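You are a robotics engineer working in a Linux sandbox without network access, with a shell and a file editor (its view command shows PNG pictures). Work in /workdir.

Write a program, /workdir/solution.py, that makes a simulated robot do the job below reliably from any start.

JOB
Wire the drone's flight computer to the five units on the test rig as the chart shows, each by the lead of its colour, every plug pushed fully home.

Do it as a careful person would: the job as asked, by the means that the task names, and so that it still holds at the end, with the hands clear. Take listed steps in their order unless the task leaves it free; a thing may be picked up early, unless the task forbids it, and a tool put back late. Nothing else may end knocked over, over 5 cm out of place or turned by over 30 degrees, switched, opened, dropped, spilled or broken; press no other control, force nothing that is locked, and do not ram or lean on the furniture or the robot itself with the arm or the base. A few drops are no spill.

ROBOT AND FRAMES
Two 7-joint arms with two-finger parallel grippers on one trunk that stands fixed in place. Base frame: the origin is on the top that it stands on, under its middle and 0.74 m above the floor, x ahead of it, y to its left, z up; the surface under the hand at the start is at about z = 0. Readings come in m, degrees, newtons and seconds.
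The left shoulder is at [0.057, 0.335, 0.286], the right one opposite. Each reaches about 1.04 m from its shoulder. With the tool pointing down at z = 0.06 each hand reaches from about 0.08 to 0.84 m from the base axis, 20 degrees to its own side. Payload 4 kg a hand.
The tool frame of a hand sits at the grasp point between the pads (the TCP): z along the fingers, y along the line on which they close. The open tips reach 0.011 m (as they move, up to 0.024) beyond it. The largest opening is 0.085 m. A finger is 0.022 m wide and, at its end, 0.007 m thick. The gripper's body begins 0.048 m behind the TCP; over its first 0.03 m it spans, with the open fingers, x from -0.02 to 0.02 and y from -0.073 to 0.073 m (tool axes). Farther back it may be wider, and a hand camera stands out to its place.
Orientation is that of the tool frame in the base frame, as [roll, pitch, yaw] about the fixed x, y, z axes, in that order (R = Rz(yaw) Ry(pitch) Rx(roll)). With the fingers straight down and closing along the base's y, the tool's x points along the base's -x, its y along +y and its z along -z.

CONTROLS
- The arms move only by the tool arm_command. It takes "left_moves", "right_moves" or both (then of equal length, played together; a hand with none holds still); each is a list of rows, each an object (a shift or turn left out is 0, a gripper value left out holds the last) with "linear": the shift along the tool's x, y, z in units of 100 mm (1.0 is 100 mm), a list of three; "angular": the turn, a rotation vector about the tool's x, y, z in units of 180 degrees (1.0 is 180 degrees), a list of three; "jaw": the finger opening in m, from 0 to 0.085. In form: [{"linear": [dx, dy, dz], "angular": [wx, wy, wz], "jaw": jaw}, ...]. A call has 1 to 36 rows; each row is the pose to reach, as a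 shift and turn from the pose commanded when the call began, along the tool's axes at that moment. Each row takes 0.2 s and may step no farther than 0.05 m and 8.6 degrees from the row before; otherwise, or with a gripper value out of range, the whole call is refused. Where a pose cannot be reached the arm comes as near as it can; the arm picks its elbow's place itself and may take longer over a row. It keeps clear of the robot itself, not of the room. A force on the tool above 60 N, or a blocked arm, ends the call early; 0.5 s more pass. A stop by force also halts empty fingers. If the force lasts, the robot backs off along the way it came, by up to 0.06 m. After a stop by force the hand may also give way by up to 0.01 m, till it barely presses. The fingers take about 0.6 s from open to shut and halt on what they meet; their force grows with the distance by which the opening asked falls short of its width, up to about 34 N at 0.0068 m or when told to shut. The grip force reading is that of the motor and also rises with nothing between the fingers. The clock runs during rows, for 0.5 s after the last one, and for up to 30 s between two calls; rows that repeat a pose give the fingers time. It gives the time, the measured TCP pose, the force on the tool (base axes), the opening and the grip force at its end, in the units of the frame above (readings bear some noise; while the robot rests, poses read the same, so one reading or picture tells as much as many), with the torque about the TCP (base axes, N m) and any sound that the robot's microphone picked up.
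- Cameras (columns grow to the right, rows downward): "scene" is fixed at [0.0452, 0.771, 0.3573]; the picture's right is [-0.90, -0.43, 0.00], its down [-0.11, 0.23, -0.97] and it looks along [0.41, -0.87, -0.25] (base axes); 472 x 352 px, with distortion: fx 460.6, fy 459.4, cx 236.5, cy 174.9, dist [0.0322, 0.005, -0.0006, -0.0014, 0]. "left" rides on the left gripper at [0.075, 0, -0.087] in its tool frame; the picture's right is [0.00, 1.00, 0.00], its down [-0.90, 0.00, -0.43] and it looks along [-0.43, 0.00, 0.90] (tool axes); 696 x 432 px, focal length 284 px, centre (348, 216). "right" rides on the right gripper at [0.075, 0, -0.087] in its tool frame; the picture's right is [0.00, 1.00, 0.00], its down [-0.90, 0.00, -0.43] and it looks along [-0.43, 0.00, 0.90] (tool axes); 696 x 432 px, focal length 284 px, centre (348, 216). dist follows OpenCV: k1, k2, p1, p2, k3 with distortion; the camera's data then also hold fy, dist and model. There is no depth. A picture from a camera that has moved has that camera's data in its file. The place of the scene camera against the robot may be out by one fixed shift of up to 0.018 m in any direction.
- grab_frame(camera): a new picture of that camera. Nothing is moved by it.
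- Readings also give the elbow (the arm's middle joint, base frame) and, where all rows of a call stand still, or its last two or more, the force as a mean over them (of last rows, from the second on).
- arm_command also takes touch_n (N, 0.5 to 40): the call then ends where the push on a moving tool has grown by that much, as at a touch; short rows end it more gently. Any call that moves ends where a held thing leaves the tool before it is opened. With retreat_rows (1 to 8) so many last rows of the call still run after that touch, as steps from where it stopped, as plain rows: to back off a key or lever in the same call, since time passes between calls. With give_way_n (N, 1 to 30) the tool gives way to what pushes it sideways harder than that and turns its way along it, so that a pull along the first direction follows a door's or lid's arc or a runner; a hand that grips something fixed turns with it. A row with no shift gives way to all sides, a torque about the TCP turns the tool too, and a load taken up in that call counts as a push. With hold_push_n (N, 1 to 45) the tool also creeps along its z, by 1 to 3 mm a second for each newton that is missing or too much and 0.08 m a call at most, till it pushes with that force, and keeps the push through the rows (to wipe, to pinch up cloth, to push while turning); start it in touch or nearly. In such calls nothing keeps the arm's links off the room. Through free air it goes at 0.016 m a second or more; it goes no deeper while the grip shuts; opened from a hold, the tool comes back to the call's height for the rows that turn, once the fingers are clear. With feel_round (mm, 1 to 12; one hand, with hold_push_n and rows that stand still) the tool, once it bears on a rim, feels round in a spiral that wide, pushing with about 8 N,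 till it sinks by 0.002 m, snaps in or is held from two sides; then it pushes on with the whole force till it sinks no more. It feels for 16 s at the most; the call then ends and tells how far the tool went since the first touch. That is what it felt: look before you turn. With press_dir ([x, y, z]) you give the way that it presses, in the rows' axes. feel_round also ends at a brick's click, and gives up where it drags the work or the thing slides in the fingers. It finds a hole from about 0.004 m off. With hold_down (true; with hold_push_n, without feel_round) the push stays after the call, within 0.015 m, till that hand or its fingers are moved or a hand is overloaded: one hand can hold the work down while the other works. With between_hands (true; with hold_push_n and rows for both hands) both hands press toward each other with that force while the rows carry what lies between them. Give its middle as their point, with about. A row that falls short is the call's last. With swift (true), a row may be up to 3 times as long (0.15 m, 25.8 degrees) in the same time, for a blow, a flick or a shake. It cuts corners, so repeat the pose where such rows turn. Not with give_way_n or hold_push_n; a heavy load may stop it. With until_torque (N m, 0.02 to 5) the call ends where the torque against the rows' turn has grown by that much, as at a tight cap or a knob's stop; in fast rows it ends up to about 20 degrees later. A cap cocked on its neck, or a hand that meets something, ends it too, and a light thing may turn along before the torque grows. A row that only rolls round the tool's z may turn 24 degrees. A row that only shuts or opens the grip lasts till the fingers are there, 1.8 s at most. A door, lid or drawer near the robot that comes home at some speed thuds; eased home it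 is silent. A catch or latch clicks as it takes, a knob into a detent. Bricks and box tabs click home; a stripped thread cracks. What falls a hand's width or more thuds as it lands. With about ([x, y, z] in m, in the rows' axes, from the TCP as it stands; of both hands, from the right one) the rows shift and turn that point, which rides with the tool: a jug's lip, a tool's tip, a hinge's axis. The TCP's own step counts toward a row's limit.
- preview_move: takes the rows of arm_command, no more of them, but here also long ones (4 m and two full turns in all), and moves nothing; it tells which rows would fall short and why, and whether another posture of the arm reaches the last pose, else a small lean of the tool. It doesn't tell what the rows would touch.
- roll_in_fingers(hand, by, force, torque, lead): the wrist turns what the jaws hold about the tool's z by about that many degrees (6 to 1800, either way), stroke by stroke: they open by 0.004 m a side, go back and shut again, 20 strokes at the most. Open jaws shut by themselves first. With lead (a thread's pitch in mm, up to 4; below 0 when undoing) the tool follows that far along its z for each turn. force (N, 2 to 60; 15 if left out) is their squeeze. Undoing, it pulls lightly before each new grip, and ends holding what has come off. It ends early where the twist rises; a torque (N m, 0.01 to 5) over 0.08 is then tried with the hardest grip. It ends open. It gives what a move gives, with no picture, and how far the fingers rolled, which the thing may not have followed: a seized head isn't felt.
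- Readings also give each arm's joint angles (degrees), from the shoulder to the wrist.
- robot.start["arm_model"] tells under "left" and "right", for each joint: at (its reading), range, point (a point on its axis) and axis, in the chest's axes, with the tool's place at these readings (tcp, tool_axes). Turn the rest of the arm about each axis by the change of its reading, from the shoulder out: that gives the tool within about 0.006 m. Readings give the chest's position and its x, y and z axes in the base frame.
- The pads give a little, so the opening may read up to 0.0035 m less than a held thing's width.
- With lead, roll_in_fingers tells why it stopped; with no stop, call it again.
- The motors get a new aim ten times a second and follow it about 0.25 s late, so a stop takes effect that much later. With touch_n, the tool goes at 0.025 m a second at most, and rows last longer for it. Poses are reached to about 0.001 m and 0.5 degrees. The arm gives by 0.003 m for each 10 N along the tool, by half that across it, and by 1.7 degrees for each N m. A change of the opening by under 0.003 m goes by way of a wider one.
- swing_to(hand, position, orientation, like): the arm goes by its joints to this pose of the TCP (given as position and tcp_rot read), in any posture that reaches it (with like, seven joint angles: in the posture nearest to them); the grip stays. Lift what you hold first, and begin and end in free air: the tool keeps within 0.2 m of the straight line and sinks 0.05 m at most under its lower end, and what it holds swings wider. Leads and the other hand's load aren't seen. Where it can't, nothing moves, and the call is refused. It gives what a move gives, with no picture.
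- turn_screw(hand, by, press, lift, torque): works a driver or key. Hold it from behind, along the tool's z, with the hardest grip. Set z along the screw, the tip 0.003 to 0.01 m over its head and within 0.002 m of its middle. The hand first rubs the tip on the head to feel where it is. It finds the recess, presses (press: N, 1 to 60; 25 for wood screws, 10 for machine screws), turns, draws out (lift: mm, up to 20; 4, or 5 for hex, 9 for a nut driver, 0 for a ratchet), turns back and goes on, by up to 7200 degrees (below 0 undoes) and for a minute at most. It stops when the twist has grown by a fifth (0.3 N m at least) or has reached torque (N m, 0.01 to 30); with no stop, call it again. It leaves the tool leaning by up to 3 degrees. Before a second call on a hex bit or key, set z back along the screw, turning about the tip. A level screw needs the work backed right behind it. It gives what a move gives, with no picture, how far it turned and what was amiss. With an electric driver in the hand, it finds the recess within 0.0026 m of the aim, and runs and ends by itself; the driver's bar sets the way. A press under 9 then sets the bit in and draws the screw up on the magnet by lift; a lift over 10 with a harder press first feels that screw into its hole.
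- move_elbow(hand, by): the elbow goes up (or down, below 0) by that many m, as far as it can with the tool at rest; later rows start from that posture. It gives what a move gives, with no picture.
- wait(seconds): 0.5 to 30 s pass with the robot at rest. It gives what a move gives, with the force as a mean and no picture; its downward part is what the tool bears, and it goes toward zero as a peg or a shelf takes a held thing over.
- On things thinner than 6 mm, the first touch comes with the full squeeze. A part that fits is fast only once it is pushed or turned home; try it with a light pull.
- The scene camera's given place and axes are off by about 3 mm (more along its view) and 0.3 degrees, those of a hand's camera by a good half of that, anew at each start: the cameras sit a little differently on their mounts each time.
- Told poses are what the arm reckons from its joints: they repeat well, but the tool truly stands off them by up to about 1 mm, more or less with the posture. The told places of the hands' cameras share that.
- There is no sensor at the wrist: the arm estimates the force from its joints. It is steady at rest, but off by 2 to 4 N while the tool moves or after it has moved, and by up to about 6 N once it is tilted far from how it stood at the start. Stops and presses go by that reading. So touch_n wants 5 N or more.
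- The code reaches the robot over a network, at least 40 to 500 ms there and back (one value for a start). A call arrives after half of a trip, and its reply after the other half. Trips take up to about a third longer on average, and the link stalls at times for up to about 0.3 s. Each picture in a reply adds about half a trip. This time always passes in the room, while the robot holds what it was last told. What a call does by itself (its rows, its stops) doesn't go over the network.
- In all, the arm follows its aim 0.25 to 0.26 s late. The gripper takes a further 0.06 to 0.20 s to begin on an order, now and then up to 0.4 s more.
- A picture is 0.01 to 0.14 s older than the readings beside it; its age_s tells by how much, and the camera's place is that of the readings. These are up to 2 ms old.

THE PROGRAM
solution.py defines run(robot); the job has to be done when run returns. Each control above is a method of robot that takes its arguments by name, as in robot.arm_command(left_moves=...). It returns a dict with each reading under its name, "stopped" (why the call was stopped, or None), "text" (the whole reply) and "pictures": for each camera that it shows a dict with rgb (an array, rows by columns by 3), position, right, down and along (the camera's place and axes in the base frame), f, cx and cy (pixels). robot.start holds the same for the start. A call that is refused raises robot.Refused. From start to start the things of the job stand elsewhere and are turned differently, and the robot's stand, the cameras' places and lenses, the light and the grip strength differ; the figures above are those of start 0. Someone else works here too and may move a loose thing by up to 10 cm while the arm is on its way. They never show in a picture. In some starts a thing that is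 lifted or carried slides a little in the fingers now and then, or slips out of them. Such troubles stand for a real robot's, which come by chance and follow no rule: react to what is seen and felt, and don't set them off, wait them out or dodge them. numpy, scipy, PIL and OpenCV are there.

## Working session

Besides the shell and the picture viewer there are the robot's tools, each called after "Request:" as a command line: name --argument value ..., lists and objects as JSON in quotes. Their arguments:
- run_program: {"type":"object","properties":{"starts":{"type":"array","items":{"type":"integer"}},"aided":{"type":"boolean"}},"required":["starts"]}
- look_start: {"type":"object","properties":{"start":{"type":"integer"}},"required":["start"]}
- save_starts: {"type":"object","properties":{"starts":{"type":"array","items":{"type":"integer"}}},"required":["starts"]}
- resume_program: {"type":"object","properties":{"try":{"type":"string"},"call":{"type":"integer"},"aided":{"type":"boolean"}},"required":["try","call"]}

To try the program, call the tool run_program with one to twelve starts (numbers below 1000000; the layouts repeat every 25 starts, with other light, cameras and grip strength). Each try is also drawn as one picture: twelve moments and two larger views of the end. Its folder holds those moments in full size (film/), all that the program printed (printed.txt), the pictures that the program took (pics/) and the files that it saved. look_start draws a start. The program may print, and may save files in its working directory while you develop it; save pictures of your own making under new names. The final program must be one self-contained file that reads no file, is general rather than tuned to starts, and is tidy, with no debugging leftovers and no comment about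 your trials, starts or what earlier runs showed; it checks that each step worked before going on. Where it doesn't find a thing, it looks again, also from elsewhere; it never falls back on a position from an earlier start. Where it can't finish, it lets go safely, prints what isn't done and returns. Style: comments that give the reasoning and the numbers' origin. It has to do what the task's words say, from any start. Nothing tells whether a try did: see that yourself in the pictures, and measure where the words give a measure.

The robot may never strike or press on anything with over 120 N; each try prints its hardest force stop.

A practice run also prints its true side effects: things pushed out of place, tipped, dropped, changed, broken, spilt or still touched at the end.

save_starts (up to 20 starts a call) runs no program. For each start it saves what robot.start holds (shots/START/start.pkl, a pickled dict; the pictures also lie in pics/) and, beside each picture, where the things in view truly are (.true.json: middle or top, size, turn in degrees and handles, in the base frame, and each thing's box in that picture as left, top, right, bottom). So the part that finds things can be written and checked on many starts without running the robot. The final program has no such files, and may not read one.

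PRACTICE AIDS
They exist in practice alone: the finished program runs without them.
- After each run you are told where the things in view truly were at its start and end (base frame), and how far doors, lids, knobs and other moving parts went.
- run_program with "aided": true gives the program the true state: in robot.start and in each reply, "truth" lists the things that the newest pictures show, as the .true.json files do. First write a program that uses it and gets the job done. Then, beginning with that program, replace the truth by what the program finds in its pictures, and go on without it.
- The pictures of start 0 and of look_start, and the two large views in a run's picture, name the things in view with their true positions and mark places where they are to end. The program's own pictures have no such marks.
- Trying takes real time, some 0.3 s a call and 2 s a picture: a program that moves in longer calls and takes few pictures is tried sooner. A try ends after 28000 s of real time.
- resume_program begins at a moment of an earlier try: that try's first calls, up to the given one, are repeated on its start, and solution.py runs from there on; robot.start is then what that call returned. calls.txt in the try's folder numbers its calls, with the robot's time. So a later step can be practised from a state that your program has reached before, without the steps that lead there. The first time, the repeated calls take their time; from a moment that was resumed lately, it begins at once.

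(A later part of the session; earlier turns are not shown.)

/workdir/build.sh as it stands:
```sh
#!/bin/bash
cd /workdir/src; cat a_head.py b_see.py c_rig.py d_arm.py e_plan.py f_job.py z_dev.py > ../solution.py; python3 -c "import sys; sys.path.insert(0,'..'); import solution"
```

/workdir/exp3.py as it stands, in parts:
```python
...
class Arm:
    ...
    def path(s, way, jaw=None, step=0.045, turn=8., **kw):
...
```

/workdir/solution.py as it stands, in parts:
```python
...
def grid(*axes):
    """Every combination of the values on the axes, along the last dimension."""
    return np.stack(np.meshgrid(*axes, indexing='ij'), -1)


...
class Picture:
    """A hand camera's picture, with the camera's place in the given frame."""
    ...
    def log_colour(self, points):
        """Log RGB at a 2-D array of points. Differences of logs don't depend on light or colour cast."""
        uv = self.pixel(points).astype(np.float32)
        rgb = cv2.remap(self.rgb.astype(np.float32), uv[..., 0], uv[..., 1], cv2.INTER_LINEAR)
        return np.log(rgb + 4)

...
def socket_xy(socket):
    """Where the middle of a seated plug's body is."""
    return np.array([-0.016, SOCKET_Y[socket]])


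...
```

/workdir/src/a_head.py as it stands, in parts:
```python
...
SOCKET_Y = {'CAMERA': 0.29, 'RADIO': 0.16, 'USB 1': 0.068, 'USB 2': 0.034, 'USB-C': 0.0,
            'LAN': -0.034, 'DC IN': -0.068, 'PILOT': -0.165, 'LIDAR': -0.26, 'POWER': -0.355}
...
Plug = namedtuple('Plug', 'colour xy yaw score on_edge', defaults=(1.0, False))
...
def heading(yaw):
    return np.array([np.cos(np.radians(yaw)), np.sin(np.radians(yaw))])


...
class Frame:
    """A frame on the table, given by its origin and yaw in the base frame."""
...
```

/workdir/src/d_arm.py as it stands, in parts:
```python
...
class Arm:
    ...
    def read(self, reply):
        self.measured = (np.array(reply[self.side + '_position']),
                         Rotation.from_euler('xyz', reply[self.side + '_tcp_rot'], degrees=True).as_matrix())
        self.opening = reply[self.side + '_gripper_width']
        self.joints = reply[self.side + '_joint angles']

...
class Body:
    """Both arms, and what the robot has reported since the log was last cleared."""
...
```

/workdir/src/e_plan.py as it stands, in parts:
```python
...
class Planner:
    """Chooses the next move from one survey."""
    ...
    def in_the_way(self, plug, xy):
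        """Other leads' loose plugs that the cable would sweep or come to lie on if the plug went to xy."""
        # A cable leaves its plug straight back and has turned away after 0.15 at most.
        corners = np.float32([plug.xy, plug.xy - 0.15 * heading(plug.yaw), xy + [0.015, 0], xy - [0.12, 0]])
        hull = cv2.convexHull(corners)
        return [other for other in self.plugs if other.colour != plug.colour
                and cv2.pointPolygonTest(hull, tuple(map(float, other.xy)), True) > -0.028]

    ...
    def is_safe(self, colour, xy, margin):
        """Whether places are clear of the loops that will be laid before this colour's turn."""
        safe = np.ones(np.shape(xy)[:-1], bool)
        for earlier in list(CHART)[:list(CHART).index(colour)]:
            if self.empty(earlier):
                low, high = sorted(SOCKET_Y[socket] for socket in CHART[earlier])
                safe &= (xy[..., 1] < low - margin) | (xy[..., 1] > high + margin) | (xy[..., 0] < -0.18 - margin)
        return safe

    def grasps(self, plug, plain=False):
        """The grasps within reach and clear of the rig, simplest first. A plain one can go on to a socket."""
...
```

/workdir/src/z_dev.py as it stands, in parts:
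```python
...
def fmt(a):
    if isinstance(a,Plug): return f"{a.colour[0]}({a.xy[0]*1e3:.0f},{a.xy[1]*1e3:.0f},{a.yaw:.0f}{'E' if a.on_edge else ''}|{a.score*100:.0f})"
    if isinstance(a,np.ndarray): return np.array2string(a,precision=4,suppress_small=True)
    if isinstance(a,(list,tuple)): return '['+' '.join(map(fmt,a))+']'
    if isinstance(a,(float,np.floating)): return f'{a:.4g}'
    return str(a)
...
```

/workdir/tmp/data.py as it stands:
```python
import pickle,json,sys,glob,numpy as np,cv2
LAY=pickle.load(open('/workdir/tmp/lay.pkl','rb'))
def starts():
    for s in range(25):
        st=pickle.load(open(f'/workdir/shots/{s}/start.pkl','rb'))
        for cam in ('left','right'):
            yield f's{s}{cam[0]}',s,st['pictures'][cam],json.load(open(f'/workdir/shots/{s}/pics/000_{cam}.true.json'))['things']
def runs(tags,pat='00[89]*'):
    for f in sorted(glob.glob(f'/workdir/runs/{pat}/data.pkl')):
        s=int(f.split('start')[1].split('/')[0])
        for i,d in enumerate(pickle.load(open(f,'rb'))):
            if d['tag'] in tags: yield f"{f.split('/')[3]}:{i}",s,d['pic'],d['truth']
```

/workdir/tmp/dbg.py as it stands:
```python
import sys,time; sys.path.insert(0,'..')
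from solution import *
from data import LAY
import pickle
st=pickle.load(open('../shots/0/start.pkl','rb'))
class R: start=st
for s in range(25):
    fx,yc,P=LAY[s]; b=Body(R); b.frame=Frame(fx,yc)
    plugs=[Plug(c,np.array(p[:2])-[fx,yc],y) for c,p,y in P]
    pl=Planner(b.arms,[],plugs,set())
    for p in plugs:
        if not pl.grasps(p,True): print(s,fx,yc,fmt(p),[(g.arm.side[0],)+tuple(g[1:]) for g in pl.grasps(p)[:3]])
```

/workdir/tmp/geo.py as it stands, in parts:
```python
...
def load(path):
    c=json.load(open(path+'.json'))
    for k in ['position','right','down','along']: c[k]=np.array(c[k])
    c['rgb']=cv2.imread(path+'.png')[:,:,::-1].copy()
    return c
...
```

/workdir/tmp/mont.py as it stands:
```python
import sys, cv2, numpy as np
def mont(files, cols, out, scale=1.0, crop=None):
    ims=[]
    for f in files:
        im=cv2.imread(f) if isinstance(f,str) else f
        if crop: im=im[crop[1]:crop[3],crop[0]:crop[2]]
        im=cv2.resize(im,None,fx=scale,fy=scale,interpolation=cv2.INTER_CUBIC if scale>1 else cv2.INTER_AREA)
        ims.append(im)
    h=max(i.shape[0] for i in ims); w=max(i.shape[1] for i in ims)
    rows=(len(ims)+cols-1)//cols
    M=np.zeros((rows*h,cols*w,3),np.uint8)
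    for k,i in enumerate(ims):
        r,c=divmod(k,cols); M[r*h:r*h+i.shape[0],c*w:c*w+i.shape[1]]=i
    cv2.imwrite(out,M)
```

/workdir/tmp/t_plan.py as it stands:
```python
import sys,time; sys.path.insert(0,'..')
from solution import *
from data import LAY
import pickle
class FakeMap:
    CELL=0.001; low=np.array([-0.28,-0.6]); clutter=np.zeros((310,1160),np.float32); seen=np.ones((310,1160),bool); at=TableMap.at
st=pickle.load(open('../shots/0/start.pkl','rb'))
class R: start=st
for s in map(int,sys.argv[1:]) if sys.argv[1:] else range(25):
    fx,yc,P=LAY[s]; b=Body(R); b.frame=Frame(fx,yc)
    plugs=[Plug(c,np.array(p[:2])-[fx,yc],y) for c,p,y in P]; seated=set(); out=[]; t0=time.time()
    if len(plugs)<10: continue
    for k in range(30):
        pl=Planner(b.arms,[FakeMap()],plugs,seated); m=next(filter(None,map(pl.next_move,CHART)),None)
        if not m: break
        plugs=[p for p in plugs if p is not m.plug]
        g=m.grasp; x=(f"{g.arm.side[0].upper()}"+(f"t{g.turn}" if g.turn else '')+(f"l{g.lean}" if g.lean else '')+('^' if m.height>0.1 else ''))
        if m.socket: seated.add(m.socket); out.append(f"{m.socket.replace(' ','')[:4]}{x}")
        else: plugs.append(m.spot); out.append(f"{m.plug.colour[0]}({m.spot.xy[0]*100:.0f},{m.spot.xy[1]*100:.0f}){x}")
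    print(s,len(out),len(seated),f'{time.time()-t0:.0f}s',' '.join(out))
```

```bash
cd /workdir/src; python3 - <<'E'
s=open('e_plan.py').read()
s=s.replace("""        # A cable leaves its plug straight back and has turned away after 0.15 at most.
        corners = np.float32([plug.xy, plug.xy - 0.15 * heading(plug.yaw), xy + [0.015, 0], xy - [0.12, 0]])
""","""        # A cable leaves its plug straight back and has turned away after 0.15 at most. Plugs between the
        # path and the rig count too, since their cables cross it, and so do those right beside the goal.
        corners = np.float32([plug.xy, plug.xy - 0.15 * heading(plug.yaw), [0, plug.xy[1]],
                              xy - [0.12, 0], [0, xy[1] - 0.02], [0, xy[1] + 0.02]])
""")
s=s.replace("""        safe = np.ones(np.shape(xy)[:-1], bool)
""","""        safe = np.ones(np.shape(xy)[:-1], bool)
        side = margin + 0.02 * (xy[..., 0] > -0.06)     # close to the rig the fingers need room beside a seated plug
""").replace("(xy[..., 1] < low - margin) | (xy[..., 1] > high + margin)","(xy[..., 1] < low - side) | (xy[..., 1] > high + side)")
open('e_plan.py','w').write(s)
E
../build.sh; cd ../tmp; python3 t_plan.py 0 4 7 9 16 20 22 24; cat >> dbg.py <<'E'
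fx,yc,P=LAY[7]; b=Body(R); b.frame=Frame(fx,yc)
plugs=[Plug(c,np.array(p[:2])-[fx,yc],y) for c,p,y in P if c=='green']
pl=Planner(b.arms,[],plugs,set(SOCKET_Y)-{'PILOT','USB-C'})
print(fmt(plugs),[len(pl.grasps(p)) for p in plugs])
E
python3 dbg.py
```

```text
0 19 10 1s y(-9,-2)L DCINR w(-8,-46)R w(-8,-40)R POWER LIDAR LANR USB1L g(-8,39)L g(-8,34)L CAMEL w(-8,-11)R w(-8,-18)R RADIL USB2R g(-8,5)L g(-8,11)L PILOR USB-L
4 15 10 0s DCINR w(-8,-46)R w(-8,-40)R^ POWER LIDAR LANR USB1L g(-6,34)L CAMEL w(-8,-11)R w(-8,-18)R RADIR USB2R USB-L PILOL
7 16 10 1s LANR y(-8,-2)L^ DCINR w(-8,-46)R w(-8,-40)R POWER LIDAR USB1L g(-9,34)Rt-10l12 CAMEL w(-8,-11)R w(-8,-18)R RADIL USB2R USB-L PILOL
9 19 10 1s y(-6,-2)L^ DCINRt20^ w(-8,-46)R w(-8,-40)R POWER LIDAR LANR USB1L g(-8,39)Ll-12 g(-8,34)L CAMEL w(-8,-11)R w(-8,-18)R RADIL USB2R g(-8,5)L g(-8,11)L PILOR USB-L
16 16 10 1s y(-8,2)L^ DCINL^ w(-8,-46)R w(-8,-40)R POWER^ LIDAR LANR USB1R g(-5,36)L CAMEL w(-8,-11)R w(-8,-18)R RADIR USB2R USB-R PILOR
20 17 10 1s LANR y(-8,-2)L^ DCINR w(-8,-46)R w(-8,-40)R^ r(-8,-15)L POWER LIDAR USB1Lt-20 g(-8,34)L CAMEL w(-8,-11)R w(-8,-18)R RADIR USB2R USB-L PILOL
22 15 10 0s DCINR w(-8,-46)R w(-8,-40)R^ POWER LIDAR LANL USB1L g(-6,38)L CAMEL w(-8,-11)R w(-8,-18)R RADIL USB2R USB-Lt10 PILOL
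24 18 10 1s y(-12,-2)L DCINR w(-8,-46)R w(-8,-40)R POWER LIDAR LANR USB1R g(-8,39)L CAMELt10 w(-8,-11)R w(-8,-18)R RADIR USB2R g(-8,5)L g(-8,11)L PILOR USB-R
7 0.45 -0.01 g(-23,330,37|100) [('l', -10, 12, 0.007), ('r', -10, 12, 0.007), ('l', 0, 24, 0.007)]
[g(-57,374,37|100) g(-23,330,37|100)] [52, 0]
```

Request:
run_program --starts '[0,9,16]' --aided true

```text
start 0: the program ran to its end; ended at 1274 s after 926 calls; force stops 0; side effects: none; picture: runs/010_start0/film.png
truly, at the start (base frame, m): blue lead middle [0.244, 0.122, 0.004]; blue plug middle [0.367, 0.095, 0.005], turned -110.0 degrees; blue plug middle [0.331, 0.062, 0.005], turned -104.0 degrees; white lead middle [0.303, -0.273, 0.003]; white plug middle [0.419, -0.249, 0.005], turned -92.0 degrees; white plug middle [0.417, -0.305, 0.005], turned -92.0 degrees; green lead middle [0.236, 0.185, 0.002]; green plug middle [0.326, 0.258, 0.005], turned -63.0 degrees; green plug middle [0.35, 0.208, 0.005], turned -68.0 degrees; yellow lead middle [0.296, -0.064, 0.003]; yellow plug middle [0.406, -0.017, 0.007], turned -80.0 degrees; yellow plug middle [0.416, -0.072, 0.007], turned -80.0 degrees; red lead middle [0.226, -0.143, 0.003]; red plug middle [0.344, -0.146, 0.006], turned -105.0 degrees; red plug middle [0.329, -0.2, 0.006], turned -105.0 degrees; wiring chart middle [0.664, -0.02, 0.133], turned -90.0 degrees
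truly, at the end (base frame, m): blue lead middle [0.334, 0.173, 0.017]; blue plug middle [0.434, 0.28, 0.036], turned -90.0 degrees; blue plug middle [0.432, 0.06, 0.035], turned -95.0 degrees; white lead middle [0.331, 0.025, 0.02]; white plug middle [0.313, -0.154, 0.009], turned 87.0 degrees; white plug middle [0.434, 0.149, 0.036], turned -88.0 degrees; green lead middle [0.257, 0.086, 0.012]; green plug middle [0.316, 0.242, 0.006], turned -28.0 degrees; green plug middle [0.367, -0.014, 0.01], turned -98.0 degrees; yellow lead middle [0.354, -0.154, 0.03]; yellow plug middle [0.437, -0.27, 0.036], turned -90.0 degrees; yellow plug middle [0.437, -0.044, 0.036], turned -90.0 degrees; red lead middle [0.352, -0.222, 0.019]; red plug middle [0.434, -0.078, 0.036], turned -89.0 degrees; red plug middle [0.434, -0.365, 0.036], turned -90.0 degrees; stapler arm middle [0.641, 0.58, 0.041], turned to -0.0 degrees (shut 0.0, open 9.0)
truly, parts that move: stapler arm turns from 0 (shut) to 9 (open) degrees: -0 at the start, -0 to -0 on the way, -0 at the end
Not done: the white lead is not plugged into USB 2.
Not done: the green lead is not plugged into USB-C.
Not done: the green lead is not plugged into PILOT.
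cycles 29 t 1274.1

start 9: the program ran to its end; ended at 728 s after 474 calls; force stops 1, the hardest at 60 N; side effects: none; picture: runs/010_start9/film.png
truly, at the start (base frame, m): blue lead middle [0.24, 0.061, 0.003]; blue plug middle [0.332, 0.134, 0.005], turned -65.0 degrees; blue plug middle [0.356, 0.083, 0.005], turned -65.0 degrees; white lead middle [0.245, -0.209, 0.003]; white plug middle [0.362, -0.225, 0.005], turned -111.0 degrees; white plug middle [0.341, -0.277, 0.005], turned -111.0 degrees; green lead middle [0.208, 0.25, 0.002]; green plug middle [0.312, 0.304, 0.005], turned -77.0 degrees; green plug middle [0.325, 0.249, 0.005], turned -77.0 degrees; yellow lead middle [0.184, -0.092, 0.003]; yellow plug middle [0.282, -0.024, 0.007], turned -69.0 degrees; yellow plug middle [0.303, -0.076, 0.007], turned -69.0 degrees; red lead middle [0.26, -0.119, 0.003]; red plug middle [0.377, -0.087, 0.006], turned -119.0 degrees; red plug middle [0.35, -0.136, 0.006], turned -119.0 degrees; wiring chart middle [0.614, -0.02, 0.133], turned -90.0 degrees
truly, at the end (base frame, m): blue lead middle [0.337, -0.044, 0.033]; blue plug middle [0.309, 0.117, 0.011], turned 164.0 degrees; blue plug middle [0.246, -0.097, 0.014], turned -93.0 degrees; white lead middle [0.273, 0.048, 0.008]; white plug middle [0.376, 0.132, 0.005], turned -73.0 degrees; white plug middle [0.383, 0.022, 0.036], turned -85.0 degrees; green lead middle [0.29, -0.097, 0.018]; green plug middle [0.384, -0.175, 0.036], turned -90.0 degrees; green plug middle [0.383, -0.012, 0.036], turned -85.0 degrees; yellow lead middle [0.287, -0.158, 0.017]; yellow plug middle [0.387, -0.044, 0.036], turned -90.0 degrees; yellow plug middle [0.387, -0.27, 0.036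], turned -90.0 degrees; red lead middle [0.307, -0.228, 0.019]; red plug middle [0.384, -0.078, 0.036], turned -89.0 degrees; red plug middle [0.384, -0.365, 0.036], turned -91.0 degrees
truly, parts that move: stapler arm turns from 0 (shut) to 9 (open) degrees: -0 at the start, -0 to -0 on the way, -0 at the end
Not done: the blue lead is not plugged into USB 1.
Not done: the blue lead is not plugged into CAMERA.
Not done: the white lead is not plugged into RADIO.
cycles 29 t 727.9

start 16: the program ran to its end; ended at 709 s after 492 calls; force stops 1, the hardest at 60 N; side effects: none; picture: runs/010_start16/film.png
truly, at the start (base frame, m): blue lead middle [0.173, 0.062, 0.003]; blue plug middle [0.283, 0.02, 0.005], turned -125.0 degrees; blue plug middle [0.251, -0.026, 0.005], turned -125.0 degrees; white lead middle [0.237, -0.274, 0.003]; white plug middle [0.354, -0.289, 0.005], turned -111.0 degrees; white plug middle [0.334, -0.341, 0.005], turned -111.0 degrees; green lead middle [0.184, 0.194, 0.002]; green plug middle [0.289, 0.244, 0.005], turned -79.0 degrees; green plug middle [0.3, 0.189, 0.005], turned -79.0 degrees; yellow lead middle [0.198, -0.181, 0.004]; yellow plug middle [0.309, -0.144, 0.007], turned -84.0 degrees; yellow plug middle [0.316, -0.2, 0.007], turned -84.0 degrees; red lead middle [0.125, -0.124, 0.003]; red plug middle [0.24, -0.103, 0.006], turned -93.0 degrees; red plug middle [0.237, -0.159, 0.006], turned -93.0 degrees; wiring chart middle [0.602, -0.101, 0.133], turned -89.0 degrees
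truly, at the end (base frame, m): blue lead middle [0.285, 0.07, 0.019]; blue plug middle [0.384, 0.18, 0.036], turned -90.0 degrees; blue plug middle [0.384, -0.042, 0.036], turned -90.0 degrees; white lead middle [0.255, 0.002, 0.01]; white plug middle [0.384, 0.05, 0.036], turned -90.0 degrees; white plug middle [0.339, -0.094, 0.005], turned -114.0 degrees; green lead middle [0.209, 0.191, 0.002]; green plug middle [0.29, 0.245, 0.005], turned -81.0 degrees; green plug middle [0.333, 0.224, 0.005], turned -69.0 degrees; yellow lead middle [0.308, -0.244, 0.026]; yellow plug middle [0.387, -0.369, 0.036], turned -92.0 degrees; yellow plug middle [0.387, -0.144, 0.036], turned -90.0 degrees; red lead middle [0.311, -0.323, 0.024]; red plug middle [0.384, -0.465, 0.037], turned -91.0 degrees; red plug middle [0.384, -0.178, 0.036], turned -89.0 degrees; stapler arm middle [0.591, 0.48, 0.041], turned to -0.0 degrees (shut 0.0, open 9.0)
truly, parts that move: stapler arm turns from 0 (shut) to 9 (open) degrees: -0 at the start, -0 to -0 on the way, -0 at the end
Not done: the white lead is not plugged into USB 2.
Not done: the green lead is not plugged into USB-C.
Not done: the green lead is not plugged into PILOT.
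cycles 29 t 709.1
```

```bash
cd /workdir; cut -d'|' -f1-3 runs/010_start16/log.txt | sed 's/   |.*//' | cut -c1-170 | head -150
```

```text
    swung left [-98.9 31.9 -97.6 96.9 31.7 87.8 153.5]
    swung right [-98.2 32.8 -98.1 96.6 32.2 88.7 153]
    rig [ 0.4016 -0.1106  0.    ] -0.1
#0 t=29 c7 y(-87,-90,9|94) -> y(-80,20,0|100) l[0 0 0.002] h0.2   
    close y(-88,-91,6|97)
    grip 0.0152
    shut true [4.5 0.  1.3] tilt 90 yaw 1
    laid true [ 4.6 -0.6  1. ] tilt 90 yaw 0
#1 t=50 c21 r(-163,-49,0|93) -> DC IN l[0 0 0.002] h0.2
    close r(-164,-50,-4|97)
    grip 0.0119
    shut true [ 2.  -0.9  0.1] tilt 90 yaw -1
    socket 2 -3.4 -2.1 1.05
    push true [ 1.7 -0.5  0.6] tilt 90 yaw 0
    push 0 0 8.2 True [-0.2  0.3]
    ! c35 stopped in row 1 (left hand): the force on the tool passed its limit at 60 N (the readings are from after the stop); the commanded pose is now the mea
#2 t=77 c38 w(-66,-231,-20|86) -> w(-80,-456,-20|100) r[0 0 0.002] h0.095   
    close w(-65,-231,-21|99)
    grip 0.0168
    shut true [-1.2  0.4 -0.5] tilt 90 yaw 0
    laid true [-1.  -0.2 -1. ] tilt 90 yaw 0
#3 t=98 c52 w(-44,-189,39|90) -> w(-65,-400,-20|100) r[-10 0 0.002] h0.095   
    close w(-43,-187,41|99)
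    grip 0.0172
    shut true [-0.2  0.6 -0.3] tilt 90 yaw -1
    laid true [-0.1  0.4 -0.4] tilt 90 yaw 0
#4 t=118 c66 r(-152,13,51|95) -> POWER r[0 0 0.002] h0.2
    close r(-146,18,49|98)
    grip 0.0119
    shut true [-1.3  0.7  1.8] tilt 87 yaw -1
    socket 0.4 -1.6 0.5 1.1
    push true [-0.9  0.7  1.8] tilt 87 yaw 0
    ! c78 stopped in row 18 (right hand): the force on the tool changed by as much as was asked; the commanded pose now lies on the row's line, as far along as 
    push 0 0 11 True [0.1 0.2]
#5 t=148 c83 y(-97,-25,-8|90) -> LIDAR r[0 0 0.002] h0.095
    close y(-92,-22,-10|97)
    grip 0.0149
    shut true [1.3 0.5 1.2] tilt 90 yaw 0
    socket -0.2 -1 0.3 0.71
    push true [1.8 0.5 0.5] tilt 90 yaw 0
    ! c95 stopped in row 21 (right hand): the force on the tool changed by as much as was asked; the commanded pose now lies on the row's line, as far along as 
    push 0 0 13.4 True [-0.3  0.3]
#6 t=175 c100 y(-120,-116,80|98) -> LAN l[0 0 0.002] h0.095
    close y(-119,-117,79|97)
    grip 0.0152
    shut true [ 3.7 -0.3  2.1] tilt 89 yaw -1
    socket 1.8 -2.6 -1.9 0.72
    push true [ 3.8 -0.4  2.4] tilt 89 yaw 0
    ! c113 stopped in row 21 (left hand): the force on the tool changed by as much as was asked; the commanded pose now lies on the row's line, as far along as t
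    push 0 0 11 True [0.  0.3]
#7 t=203 c118 b(-153,82,-35|97) -> USB 1 r[0 0 0.002] h0.095
    close b(-149,83,-32|100)
    grip 0.0172
    shut true [-0.5  0.4 -0.3] tilt 90 yaw 0
    socket -0 -1.6 0.1 1.1
    push true [-0.3  0.1 -0.1] tilt 90 yaw 0
    ! c131 stopped in row 18 (right hand): the force on the tool changed by as much as was asked; the commanded pose now lies on the row's line, as far along as 
    push 0 0 9.6 True [-0.3 -0.1]
#8 t=230 c136 g(-103,299,14|94) -> g(-65,335,0|100) l[0 0 0.002] h0.095   
    close g(-100,298,12|99)
    grip 0.0139
    shut true [-0.4 -0.4 -1.2] tilt 90 yaw -1
    laid true [ 0.4 -0.8 -1.3] tilt 89 yaw 0
#9 t=247 c150 b(-93,145,27|100) -> CAMERA l[0 0 0.002] h0.095
    close b(-90,146,28|99)
    grip 0.0172
    shut true [ 2.1 -0.1 -1. ] tilt 90 yaw 0
    socket 0.6 -4.4 -2.5 1.22
    push true [ 1.7 -0.1 -0.5] tilt 91 yaw 0
    ! c164 stopped in row 17 (left hand): the force on the tool changed by as much as was asked; the commanded pose now lies on the row's line, as far along as t
    push 0 0 7.2 True [-0.2 -0.1]
#10 t=271 c169 w(-67,-400,-23E|86) -> w(-50,-120,0|100) r[0 0 0.002] h0.095   
    close w(-66,-401,-25|99)
    grip 0.0172
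    shut true [-1.2  0.6 -0.6] tilt 90 yaw 1
    laid true [-0.7  0.6 -0.8] tilt 91 yaw 0
#11 t=292 c183 w(-98,-400,-69|89) -> w(-50,-204,0|100) r[0 0 0.002] h0.095   
    close w(-99,-401,-69|99)
    grip 0.0172
    shut true [-1.1  0.1 -0.4] tilt 90 yaw 0
    laid true [-0.4 -0.2 -0.5] tilt 90 yaw 0
#12 t=313 c197 w(-27,-142,18|96) -> RADIO r[0 0 0.007] h0.095
    close w(-26,-141,22|99)
    grip 0.0172
    shut true [2.5 0.4 0.9] tilt 86 yaw 1
    socket 1.2 -1.6 0.1 1.04
    push true [2.9 0.6 1.5] tilt 86 yaw 0
    push 0 0 11.6 True [-0.1  0.4]
#13 t=342 c216 w(-64,-195,-62|99) -> USB 2 r[0 0 0.002] h0.095
    close w(-64,-198,-58|86)
    crowded 117
    grip 0.0175
    shut true [-4.2  0.7 -0.5] tilt 83 yaw 0
    socket 0.4 -2 0.1 1.21
    push true [-3.9  0.4 -1. ] tilt 83 yaw -1
    ! c230 stopped in row 18 (right hand): the force on the tool changed by as much as was asked; the commanded pose now lies on the row's line, as far along as 
    push 0 0 9.4 False [-0.4 -0.3]
    push true [-4.1  0.8 -0.1] tilt 84 yaw 0
    push 0 0.002 10.5 False [ 0.2 -1.8]
    push true [-4.5  0.2 -1.3] tilt 83 yaw 0
    ! c241 stopped in row 17 (right hand): the force on the tool changed by as much as was asked; the commanded pose now lies on the row's line, as far along as 
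    push 0 -0.002 5.2 False [-0.3 -1.1]
    push true [-4.4  0.8 -0.4] tilt 83 yaw 0
    push 0.0015 0 12.6 False [-1.5  0. ]
    ! c247 heard: pop
    push true [-4.   0.1 -0.2] tilt 83 yaw 0
    push -0.0015 0 11.1 False [1.1 0.3]
    push true [-4.9  0.1 -0.6] tilt 83 yaw 0
    ! c256 stopped in row 17 (right hand): the force on the tool changed by as much as was asked; the commanded pose now lies on the row's line, as far along as 
    push 0 0.004 5.2 False [-0.2 -0.2]
    push true [-4.3  0.  -0.7] tilt 83 yaw -1
    ! c261 stopped in row 17 (right hand): the force on the tool changed by as much as was asked; the commanded pose now lies on the row's line, as far along as 
    push 0 -0.004 5.4 False [0.  0.3]
    laid true [-4.5 -0.2 -0.2] tilt 83 yaw 0
#14 t=418 c270 w(-79,31,-11E|70) -> w(-80,27,0|100) l[0 0 0.002] h0.095   
    close w(-81,32,-9|91)
    grip 0.0172
    shut true [-0.3 -0.6 -0.5] tilt 90 yaw -1
    laid true [-0.3  0.  -0.8] tilt 91 yaw -1
#15 t=436 c284 w(-63,14,-23E|80) -> w(-95,27,0|100) l[0 0 0.002] h0.095   
    close w(-63,17,-21|97)
    grip 0.0172
    shut true [ 0.5  0.  -0.4] tilt 90 yaw -1
    laid true [0.8 0.3 0.1] tilt 91 yaw -1
    ! c296 heard: thud
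#16 t=455 c298 w(-70,8,-27E|81) -> w(-80,20,0|100) l[0 0 0.002] h0.095   
    close w(-70,9,-27|100)
    grip 0.0172
    shut true [ 0.  -0.1 -0.9] tilt 90 yaw 0
    laid true [-0.5 -0.5 -1.1] tilt 91 yaw 0
#17 t=474 c312 w(-66,7,-26E|80) -> w(-95,27,0|100) l[0 0 0.002] h0.095   
    close w(-66,9,-25|99)
    grip 0.0172
    shut true [ 0.1 -0.4 -0.9] tilt 90 yaw -1
    laid true [ 0.3 -0.1 -0.8] tilt 90 yaw 0
#18 t=491 c326 w(-78,11,-28E|80) -> w(-110,34,0|100) l[0 0 0.002] h0.095   
    close w(-77,13,-27|98)
    grip 0.0172
    shut true [ 1.  -0.3 -0.3] tilt 90 yaw -1
    laid true [1.1 0.  0.4] tilt 91 yaw -1
    ! c338 heard: thud
#19 t=510 c340 w(-40,15,-10E|81) -> w(-80,27,0|100) l[0 0 0.002] h0.095   
    close w(-39,17,-7|91)
    grip 0.0172
    shut true [ 0.7  0.1 -0.3] tilt 90 yaw 0
    laid true [ 0.4 -0.1 -0.3] tilt 90 yaw 0
#20 t=527 c354 w(-65,16,-23E|79) -> w(-95,27,0|100) l[0 0 0.002] h0.095   
    close w(-64,18,-20|98)
    grip 0.0168
    shut true [ 0.3 -0.1 -0.5] tilt 90 yaw 0
```

```bash
cd /workdir/tmp; cat > sv.py <<'E'
"""sv.py run first last : survey montage"""
import sys,pickle; sys.path.insert(0,'..')
from solution import *
from mont import *
def topview(d,k=0.002,y0=0.5,y1=-0.56,x0=0.03,x1=-0.29):
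    F=Frame(); F.origin,F.axes=d['frame']
    ys=np.arange(y0,y1,-k); pts=grid(np.arange(x0,x1,-k),ys,[0.005])[:,:,0]
    a=[]
    for c in d['pics'][:2]:
        c=dict(c); c['rgb']=cv2.GaussianBlur(c['rgb'],(0,0),max(0.3,k/0.003)); a.append(np.exp(Picture(c,F).log_colour(pts))-4)
    im=np.where((ys>-0.03)[None,:,None],a[0],a[-1]).clip(0,255).astype(np.uint8)[:,:,::-1].copy()
    px=lambda xy:(int((y0-xy[1])/k),int((x0-xy[0])/k))
    m=d['move']
    if m:
        cv2.circle(im,px(m[0][1]),int(0.024/k),(255,0,255),1); cv2.drawMarker(im,px(socket_xy(m[1]) if m[1] else m[2][1]),(255,0,255),cv2.MARKER_CROSS,8)
    return im
if __name__=='__main__':
    D=[d for d in pickle.load(open(f'../runs/{sys.argv[1]}/rec.pkl','rb')) if d['tag']=='plan']
    idx=eval(sys.argv[2]); kw=eval('dict('+(sys.argv[3] if len(sys.argv)>3 else '')+')'); ims=[]
    for i in idx:
        if i<len(D): im=topview(D[i],**kw); cv2.putText(im,str(i%len(D)),(3,im.shape[0]-4),0,0.5,(255,255,255)); ims.append(im)
    mont(ims,max(1,1620//ims[0].shape[1]),'m1.png')
E
python3 sv.py 010_start16 "range(18)"; sed -n '33,36p;78,79p' ../runs/010_start16/calls.txt | cut -c1-400; ls ../runs/010_start16
```

```text
33 70.9 s arm_command
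34 73.2 s arm_command
35 74.3 s arm_command
36 77.4 s arm_command
78 141.4 s arm_command
79 142.8 s arm_command
calls.txt
film
film.png
log.txt
pics
printed.txt
rec.pkl
solution.py
```

View /workdir/tmp/m1.png

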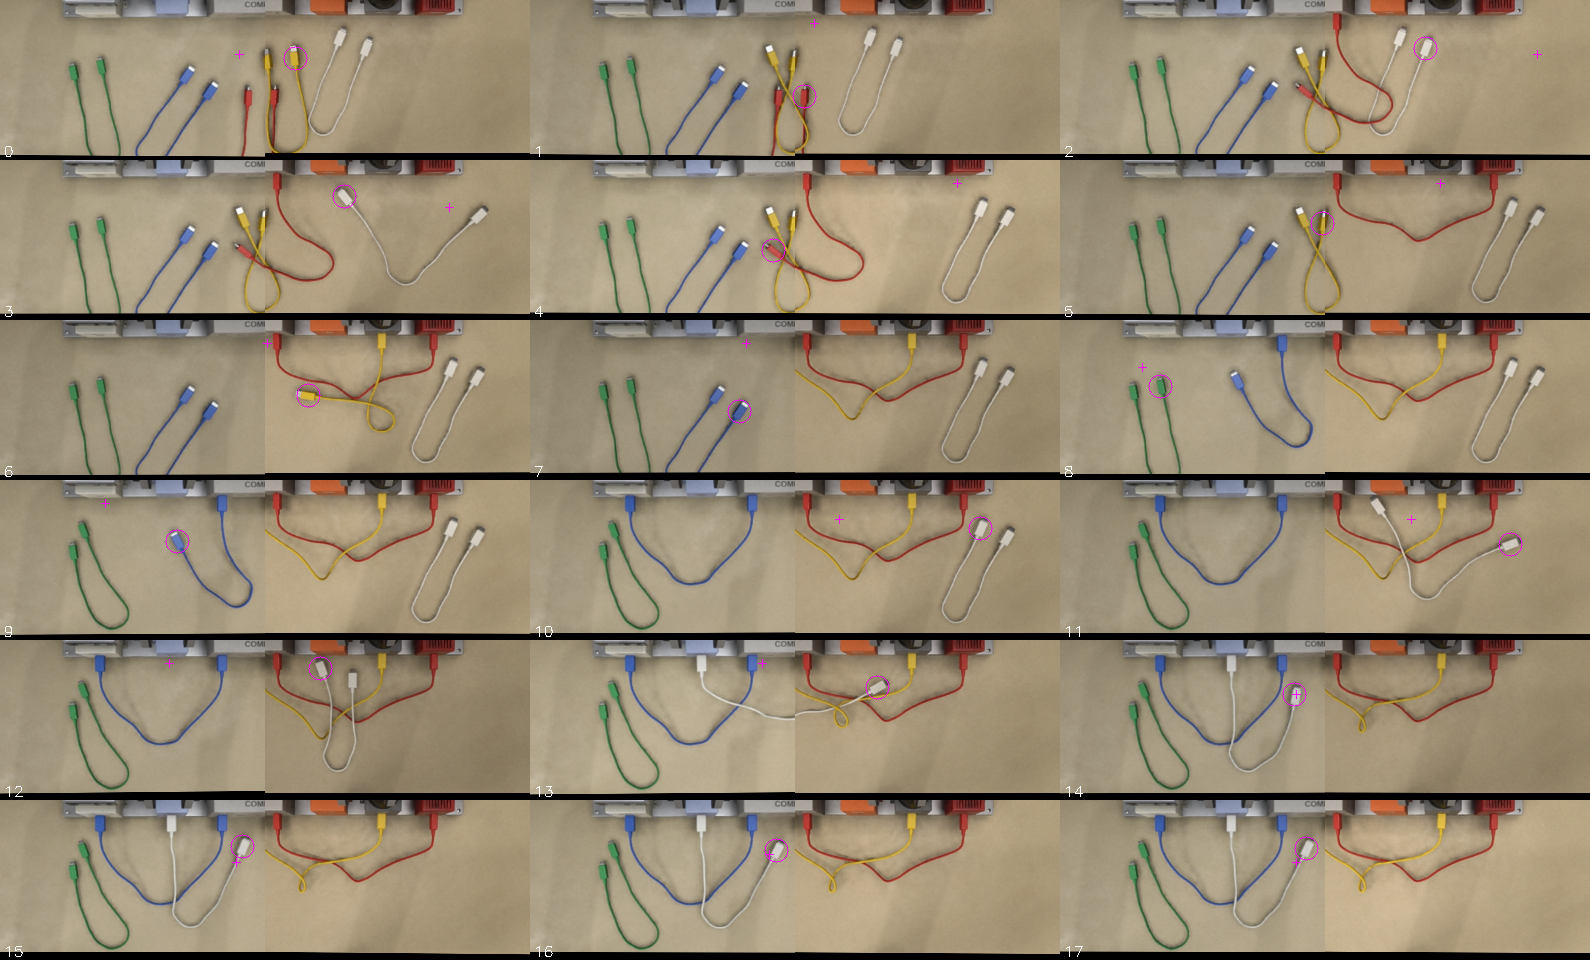

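```bash
cd /workdir; cat > tmp/lg.sh <<'E'
#!/bin/bash
# lg.sh run from to : compact log
python3 - "$@" <<'P'
import sys,re
L=open(f'/workdir/runs/{sys.argv[1]}/log.txt').read().split('\n')
a=int(sys.argv[2]) if len(sys.argv)>2 else -1; b=int(sys.argv[3]) if len(sys.argv)>3 else 99
n=-1; out=''
for l in L:
    if l.startswith('#'):
        n=int(l[1:].split()[0]); l=l.split('   |')[0] if '-a' not in sys.argv else l
        if a<=n<=b: out+='\n'+l
    elif a<=n<=b and l.strip() and 'changed by as much' not in l:
        l=l.strip().replace('the force on the tool passed its limit at 60 N','60N').replace('(the readings are from after the stop)','').replace('the commanded pose is now the mea','').replace('stopped in ','').replace(' true ','T').replace(' tilt ','t').replace(' yaw ','y')
        out+=' ; '+re.sub(r'\s+',' ',l)[:130]
print(out)
P
E
chmod +x tmp/lg.sh; tmp/lg.sh 010_start9 -1 22 | cut -c1-520
```

```text
 ; rig [ 0.3996 -0.0112 0. ] -3.553e-14
#0 t=9 c5 y(-100,-66,19|87) -> y(-50,-8,0|100) l[0 0 0.002] h0.2 ; close y(-97,-64,21|95) ; crowded 88 ; grip 0.0152 ; shutT[ 1.8 -0.1 -1.4]t91y-1 ; laidT[ 1.2 -0.4 -2. ]t90y0
#1 t=29 c19 r(-22,-78,-24|96) -> DC IN r[20 0 0.007] h0.2 ; close r(-21,-78,-30|97) ; crowded 16 ; grip 0.0123 ; shutT[ 6.1 -0.5 -1. ]t87y-1 ; socket 0.6 -1 -1.1 1.08 ; pushT[ 5.7 0.4 -1.1]t87y-1 ; push 0 0 10.3 True [-0.3 0.4]
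#2 t=54 c37 w(-58,-268,-21|88) -> w(-80,-456,0|100) r[0 0 0.002] h0.095 ; close w(-59,-267,-21|99) ; grip 0.0173 ; shutT[1.7 0.1 0. ]t90y0 ; laidT[ 2.1 -0.3 0. ]t91y0 ; ! c49 heard: thud
#3 t=72 c51 w(-39,-225,34|90) -> w(-65,-400,-20|100) r[-10 0 0.002] h0.095 ; close w(-38,-225,36|100) ; grip 0.0173 ; shutT[ 0.2 -0.1 -0.8]t90y-1 ; laidT[ 0. 0.1 -0.6]t91y0
#4 t=91 c65 r(-51,-127,-21|98) -> POWER r[0 0 0.002] h0.095 ; close r(-51,-127,-25|96) ; grip 0.012 ; shutT[ 0.6 -0.2 1.3]t90y0 ; socket 0.4 -1.4 -0.5 1.01 ; pushT[ 0.8 -0.2 1.2]t90y0 ; push 0 0 11 True [-0.1 0.6] ; ! c79 row 1 (right hand): the held thing left the tool; sured one
#5 t=116 c82 y(-56,-10,11|91) -> LIDAR r[0 0 0.002] h0.095 ; close y(-55,-10,13|96) ; grip 0.0152 ; shutT[ 2. -0.1 0. ]t90y0 ; socket 0.6 -1 -0.9 0.7 ; pushT[ 3. 0.4 -0.5]t90y0 ; push 0 0 14.1 True [-0.3 0.4]
#6 t=141 c99 y(-87,2,61|98) -> LAN r[0 0 0.002] h0.095 ; close y(-84,3,62|98) ; grip 0.0152 ; shutT[ 1.6 -0.3 1.4]t90y0 ; socket 1 -0.6 -1.1 1.04 ; pushT[1.3 0.6 0.9]t90y0 ; push 0 0 15.6 True [-0.3 0.3] ; ! c113 row 1 (right hand): the held thing left the tool; sured one
#7 t=168 c116 b(-44,94,24|99) -> USB 1 l[0 0 0.002] h0.095 ; close b(-43,96,26|96) ; grip 0.0173 ; shutT[-0.2 0.4 -0.1]t91y0 ; socket 0.2 3.2 1.1 0.96 ; pushT[-0.9 0.2 0.1]t90y0 ; push 0 0 12.7 True [-0.2 -0.3] ; ! c132 row 1 (left hand): 60N ; 
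#8 t=192 c135 g(-86,319,14|91) -> g(-80,391,0|100) l[0 -12 0.002] h0.095 ; close g(-85,316,13|100) ; grip 0.0141 ; shutT[-1.6 0.1 -2.7]t90y0 ; laidT[-2.3 0.2 -2.4]t90y0
#9 t=209 c149 g(-72,264,-8|95) -> g(-80,335,0|100) l[0 0 0.002] h0.095 ; close g(-71,263,-10|99) ; grip 0.0141 ; shutT[-0.6 -0.3 0. ]t90y0 ; laidT[-0.3 0.1 0. ]t90y0
#10 t=227 c163 b(-68,146,20|99) -> CAMERA l[0 0 0.002] h0.095 ; close b(-66,147,22|95) ; grip 0.0173 ; shutT[ 1.3 0.1 -0.7]t90y0 ; socket 1.2 3 1.1 1.14 ; pushT[0.2 0. 0. ]t90y1 ; push 0 0 11.5 True [0.5 0.3]
#11 t=249 c180 w(-67,-402,-22E|81) -> w(-50,-155,0|100) r[0 0 0.002] h0.095 ; close w(-67,-401,-22|100) ; grip 0.0167 ; shutT[ 1. 0. -0.8]t90y0 ; laidT[ 0.5 0. -0.8]t90y0
#12 t=268 c194 w(-74,-429,-56|86) -> w(-50,-218,0|100) r[0 0 0.002] h0.095 ; close w(-74,-426,-56|100) ; grip 0.0173 ; shutT[ 0.5 0.2 -0.7]t91y0 ; laidT[ 1. 0.5 -0.3]t91y-1
#13 t=287 c208 w(-47,-162,21|99) -> RADIO r[0 0 0.002] h0.095 ; close w(-45,-162,22|99) ; grip 0.0173 ; shutT[ 1.4 -0.1 0.9]t87y-1 ; socket 2 -1.4 -1.1 1.2 ; pushT[0.8 0. 0.6]t86y0 ; push 0 0 10.5 True [0.1 0.6]
#14 t=313 c227 w(-83,-166,-74|89) -> USB 2 r[0 0 0.002] h0.095 ; close w(-82,-167,-74|100) ; crowded 49 ; grip 0.0173 ; shutT[ 0.9 -0.2 0. ]t78y0 ; socket 0.8 -1 -1.7 1.16 ; pushT[ 0.8 -0.4 0.6]t78y0 ; push 0 0 7.4 False [-0.4 1.3] ; pushT[0.5 0.1 0.1]t80y0 ; push 0 0.002 8.7 False [-0.6 -0.5] ; pushT[0.4 0. 0. ]t80y0 ; push 0 -0.002 2.9 False [0.8 0.1] ; pushT[0.6 0.6 0.5]t79y0 ; push 0.0015 0 2.9 False [ 0.5 -0.8] ; pushT[ 0.3 0.4 -0.2]t80y0 ; push -0.0015 0 10.9 True [0.9 0.8]
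#15 t=369 c267 g(-82,336,4|92) -> g(-65,111,0|100) l[0 0 0.002] h0.095 ; close g(-80,335,1|100) ; grip 0.0141 ; shutT[-1.6 0.7 -1.2]t90y0 ; laidT[-1.7 0.2 -1.4]t90y0
#16 t=386 c281 g(-67,112,-14|98) -> USB-C l[0 0 0.002] h0.095 ; close g(-65,112,-15|99) ; grip 0.0141 ; shutT[-1. 0.1 0.7]t82y0 ; socket 0.8 2.4 0.9 0.78 ; pushT[-2. 0.3 0.8]t83y0 ; push 0 0 8.7 True [-0.1 0.4]
#17 t=408 c298 g(-107,262,64|74) -> PILOT r[0 0 0.002] h0.095 ; close g(-105,260,65|76) ; grip 0.0141 ; shutT[ 1.3 0.2 -0.8]t91y0 ; ! c305 heard: pop, pop, pop ; socket 0.6 -1.6 -1.1 1.28 ; pushT[ 0.8 0.3 -1.3]t91y1 ; push 0 0 6.1 True [-0.5 -0.4] ; not seen in CAMERA ; not seen in USB 1 ; not seen in RADIO
#18 t=433 c315 b(-80,80,120|97) -> USB 1 l[0 0 0.002] h0.095 ; close b(-80,84,124|88) ; grip 0.0173 ; shutT[-2.2 0.4 7.9]t62y0 ; socket 1.8 2.8 1.1 0.96 ; pushT[-2.4 0.5 7.6]t62y0 ; push 0 0 8.2 False [-0.6 0.9] ; pushT[-2.5 -0.2 7.3]t61y0 ; push 0 0.002 9.9 False [-0.1 1.9] ; pushT[-3.1 0.4 8. ]t62y0 ; push 0 -0.002 8.5 False [-0.3 -0.8] ; pushT[-2.4 0. 7.8]t62y0 ; push 0.0015 0 8.3 False [-0.8 -0.8] ; pushT[-2.9 0. 7.9]t62y0 ; push -0.0015 0 9 False [0.2 0.9] ; pushT[-2.2 -0.2 7.7]t62y0 ; push 0 0.004 10.5 False 
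#19 t=508 c365 b(-144,-84,-163|93) -> USB 1 r[0 0 0.002] h0.095 ; close b(-144,-86,177|94) ; crowded 215 ; ! c369 right hand out of reach, approached as far as the arm can: row 8 (row 8: joint 6, 7 at its end (1 is at the shoulder); shor ; grip 0 ; shutT[ 2.4 8.8 -9.6]t88y28
#20 t=536 c376 b(-160,-81,175|98) -> USB 1 l[-10 0 0.002] h0.095 ; close b(-159,-83,166|81) ; crowded 207 ; grip 0.0196 ; shutT[-1.7 -0.1 5.8]t79y6
#21 t=556 c386 b(-160,-80,170|97) -> USB 1 l[0 0 0.002] h0.095 ; close b(-160,-82,164|87) ; crowded 123 ; grip 0.0196 ; shutT[-2.2 0. 4.1]t78y10
#22 t=575 c396 b(-160,-80,172|98) -> USB 1 l[-10 0 0.002] h0.095 ; close b(-160,-83,167|82) ; crowded 141 ; grip 0.0196 ; shutT[-2.8 -0.6 5.7]t79y8
```

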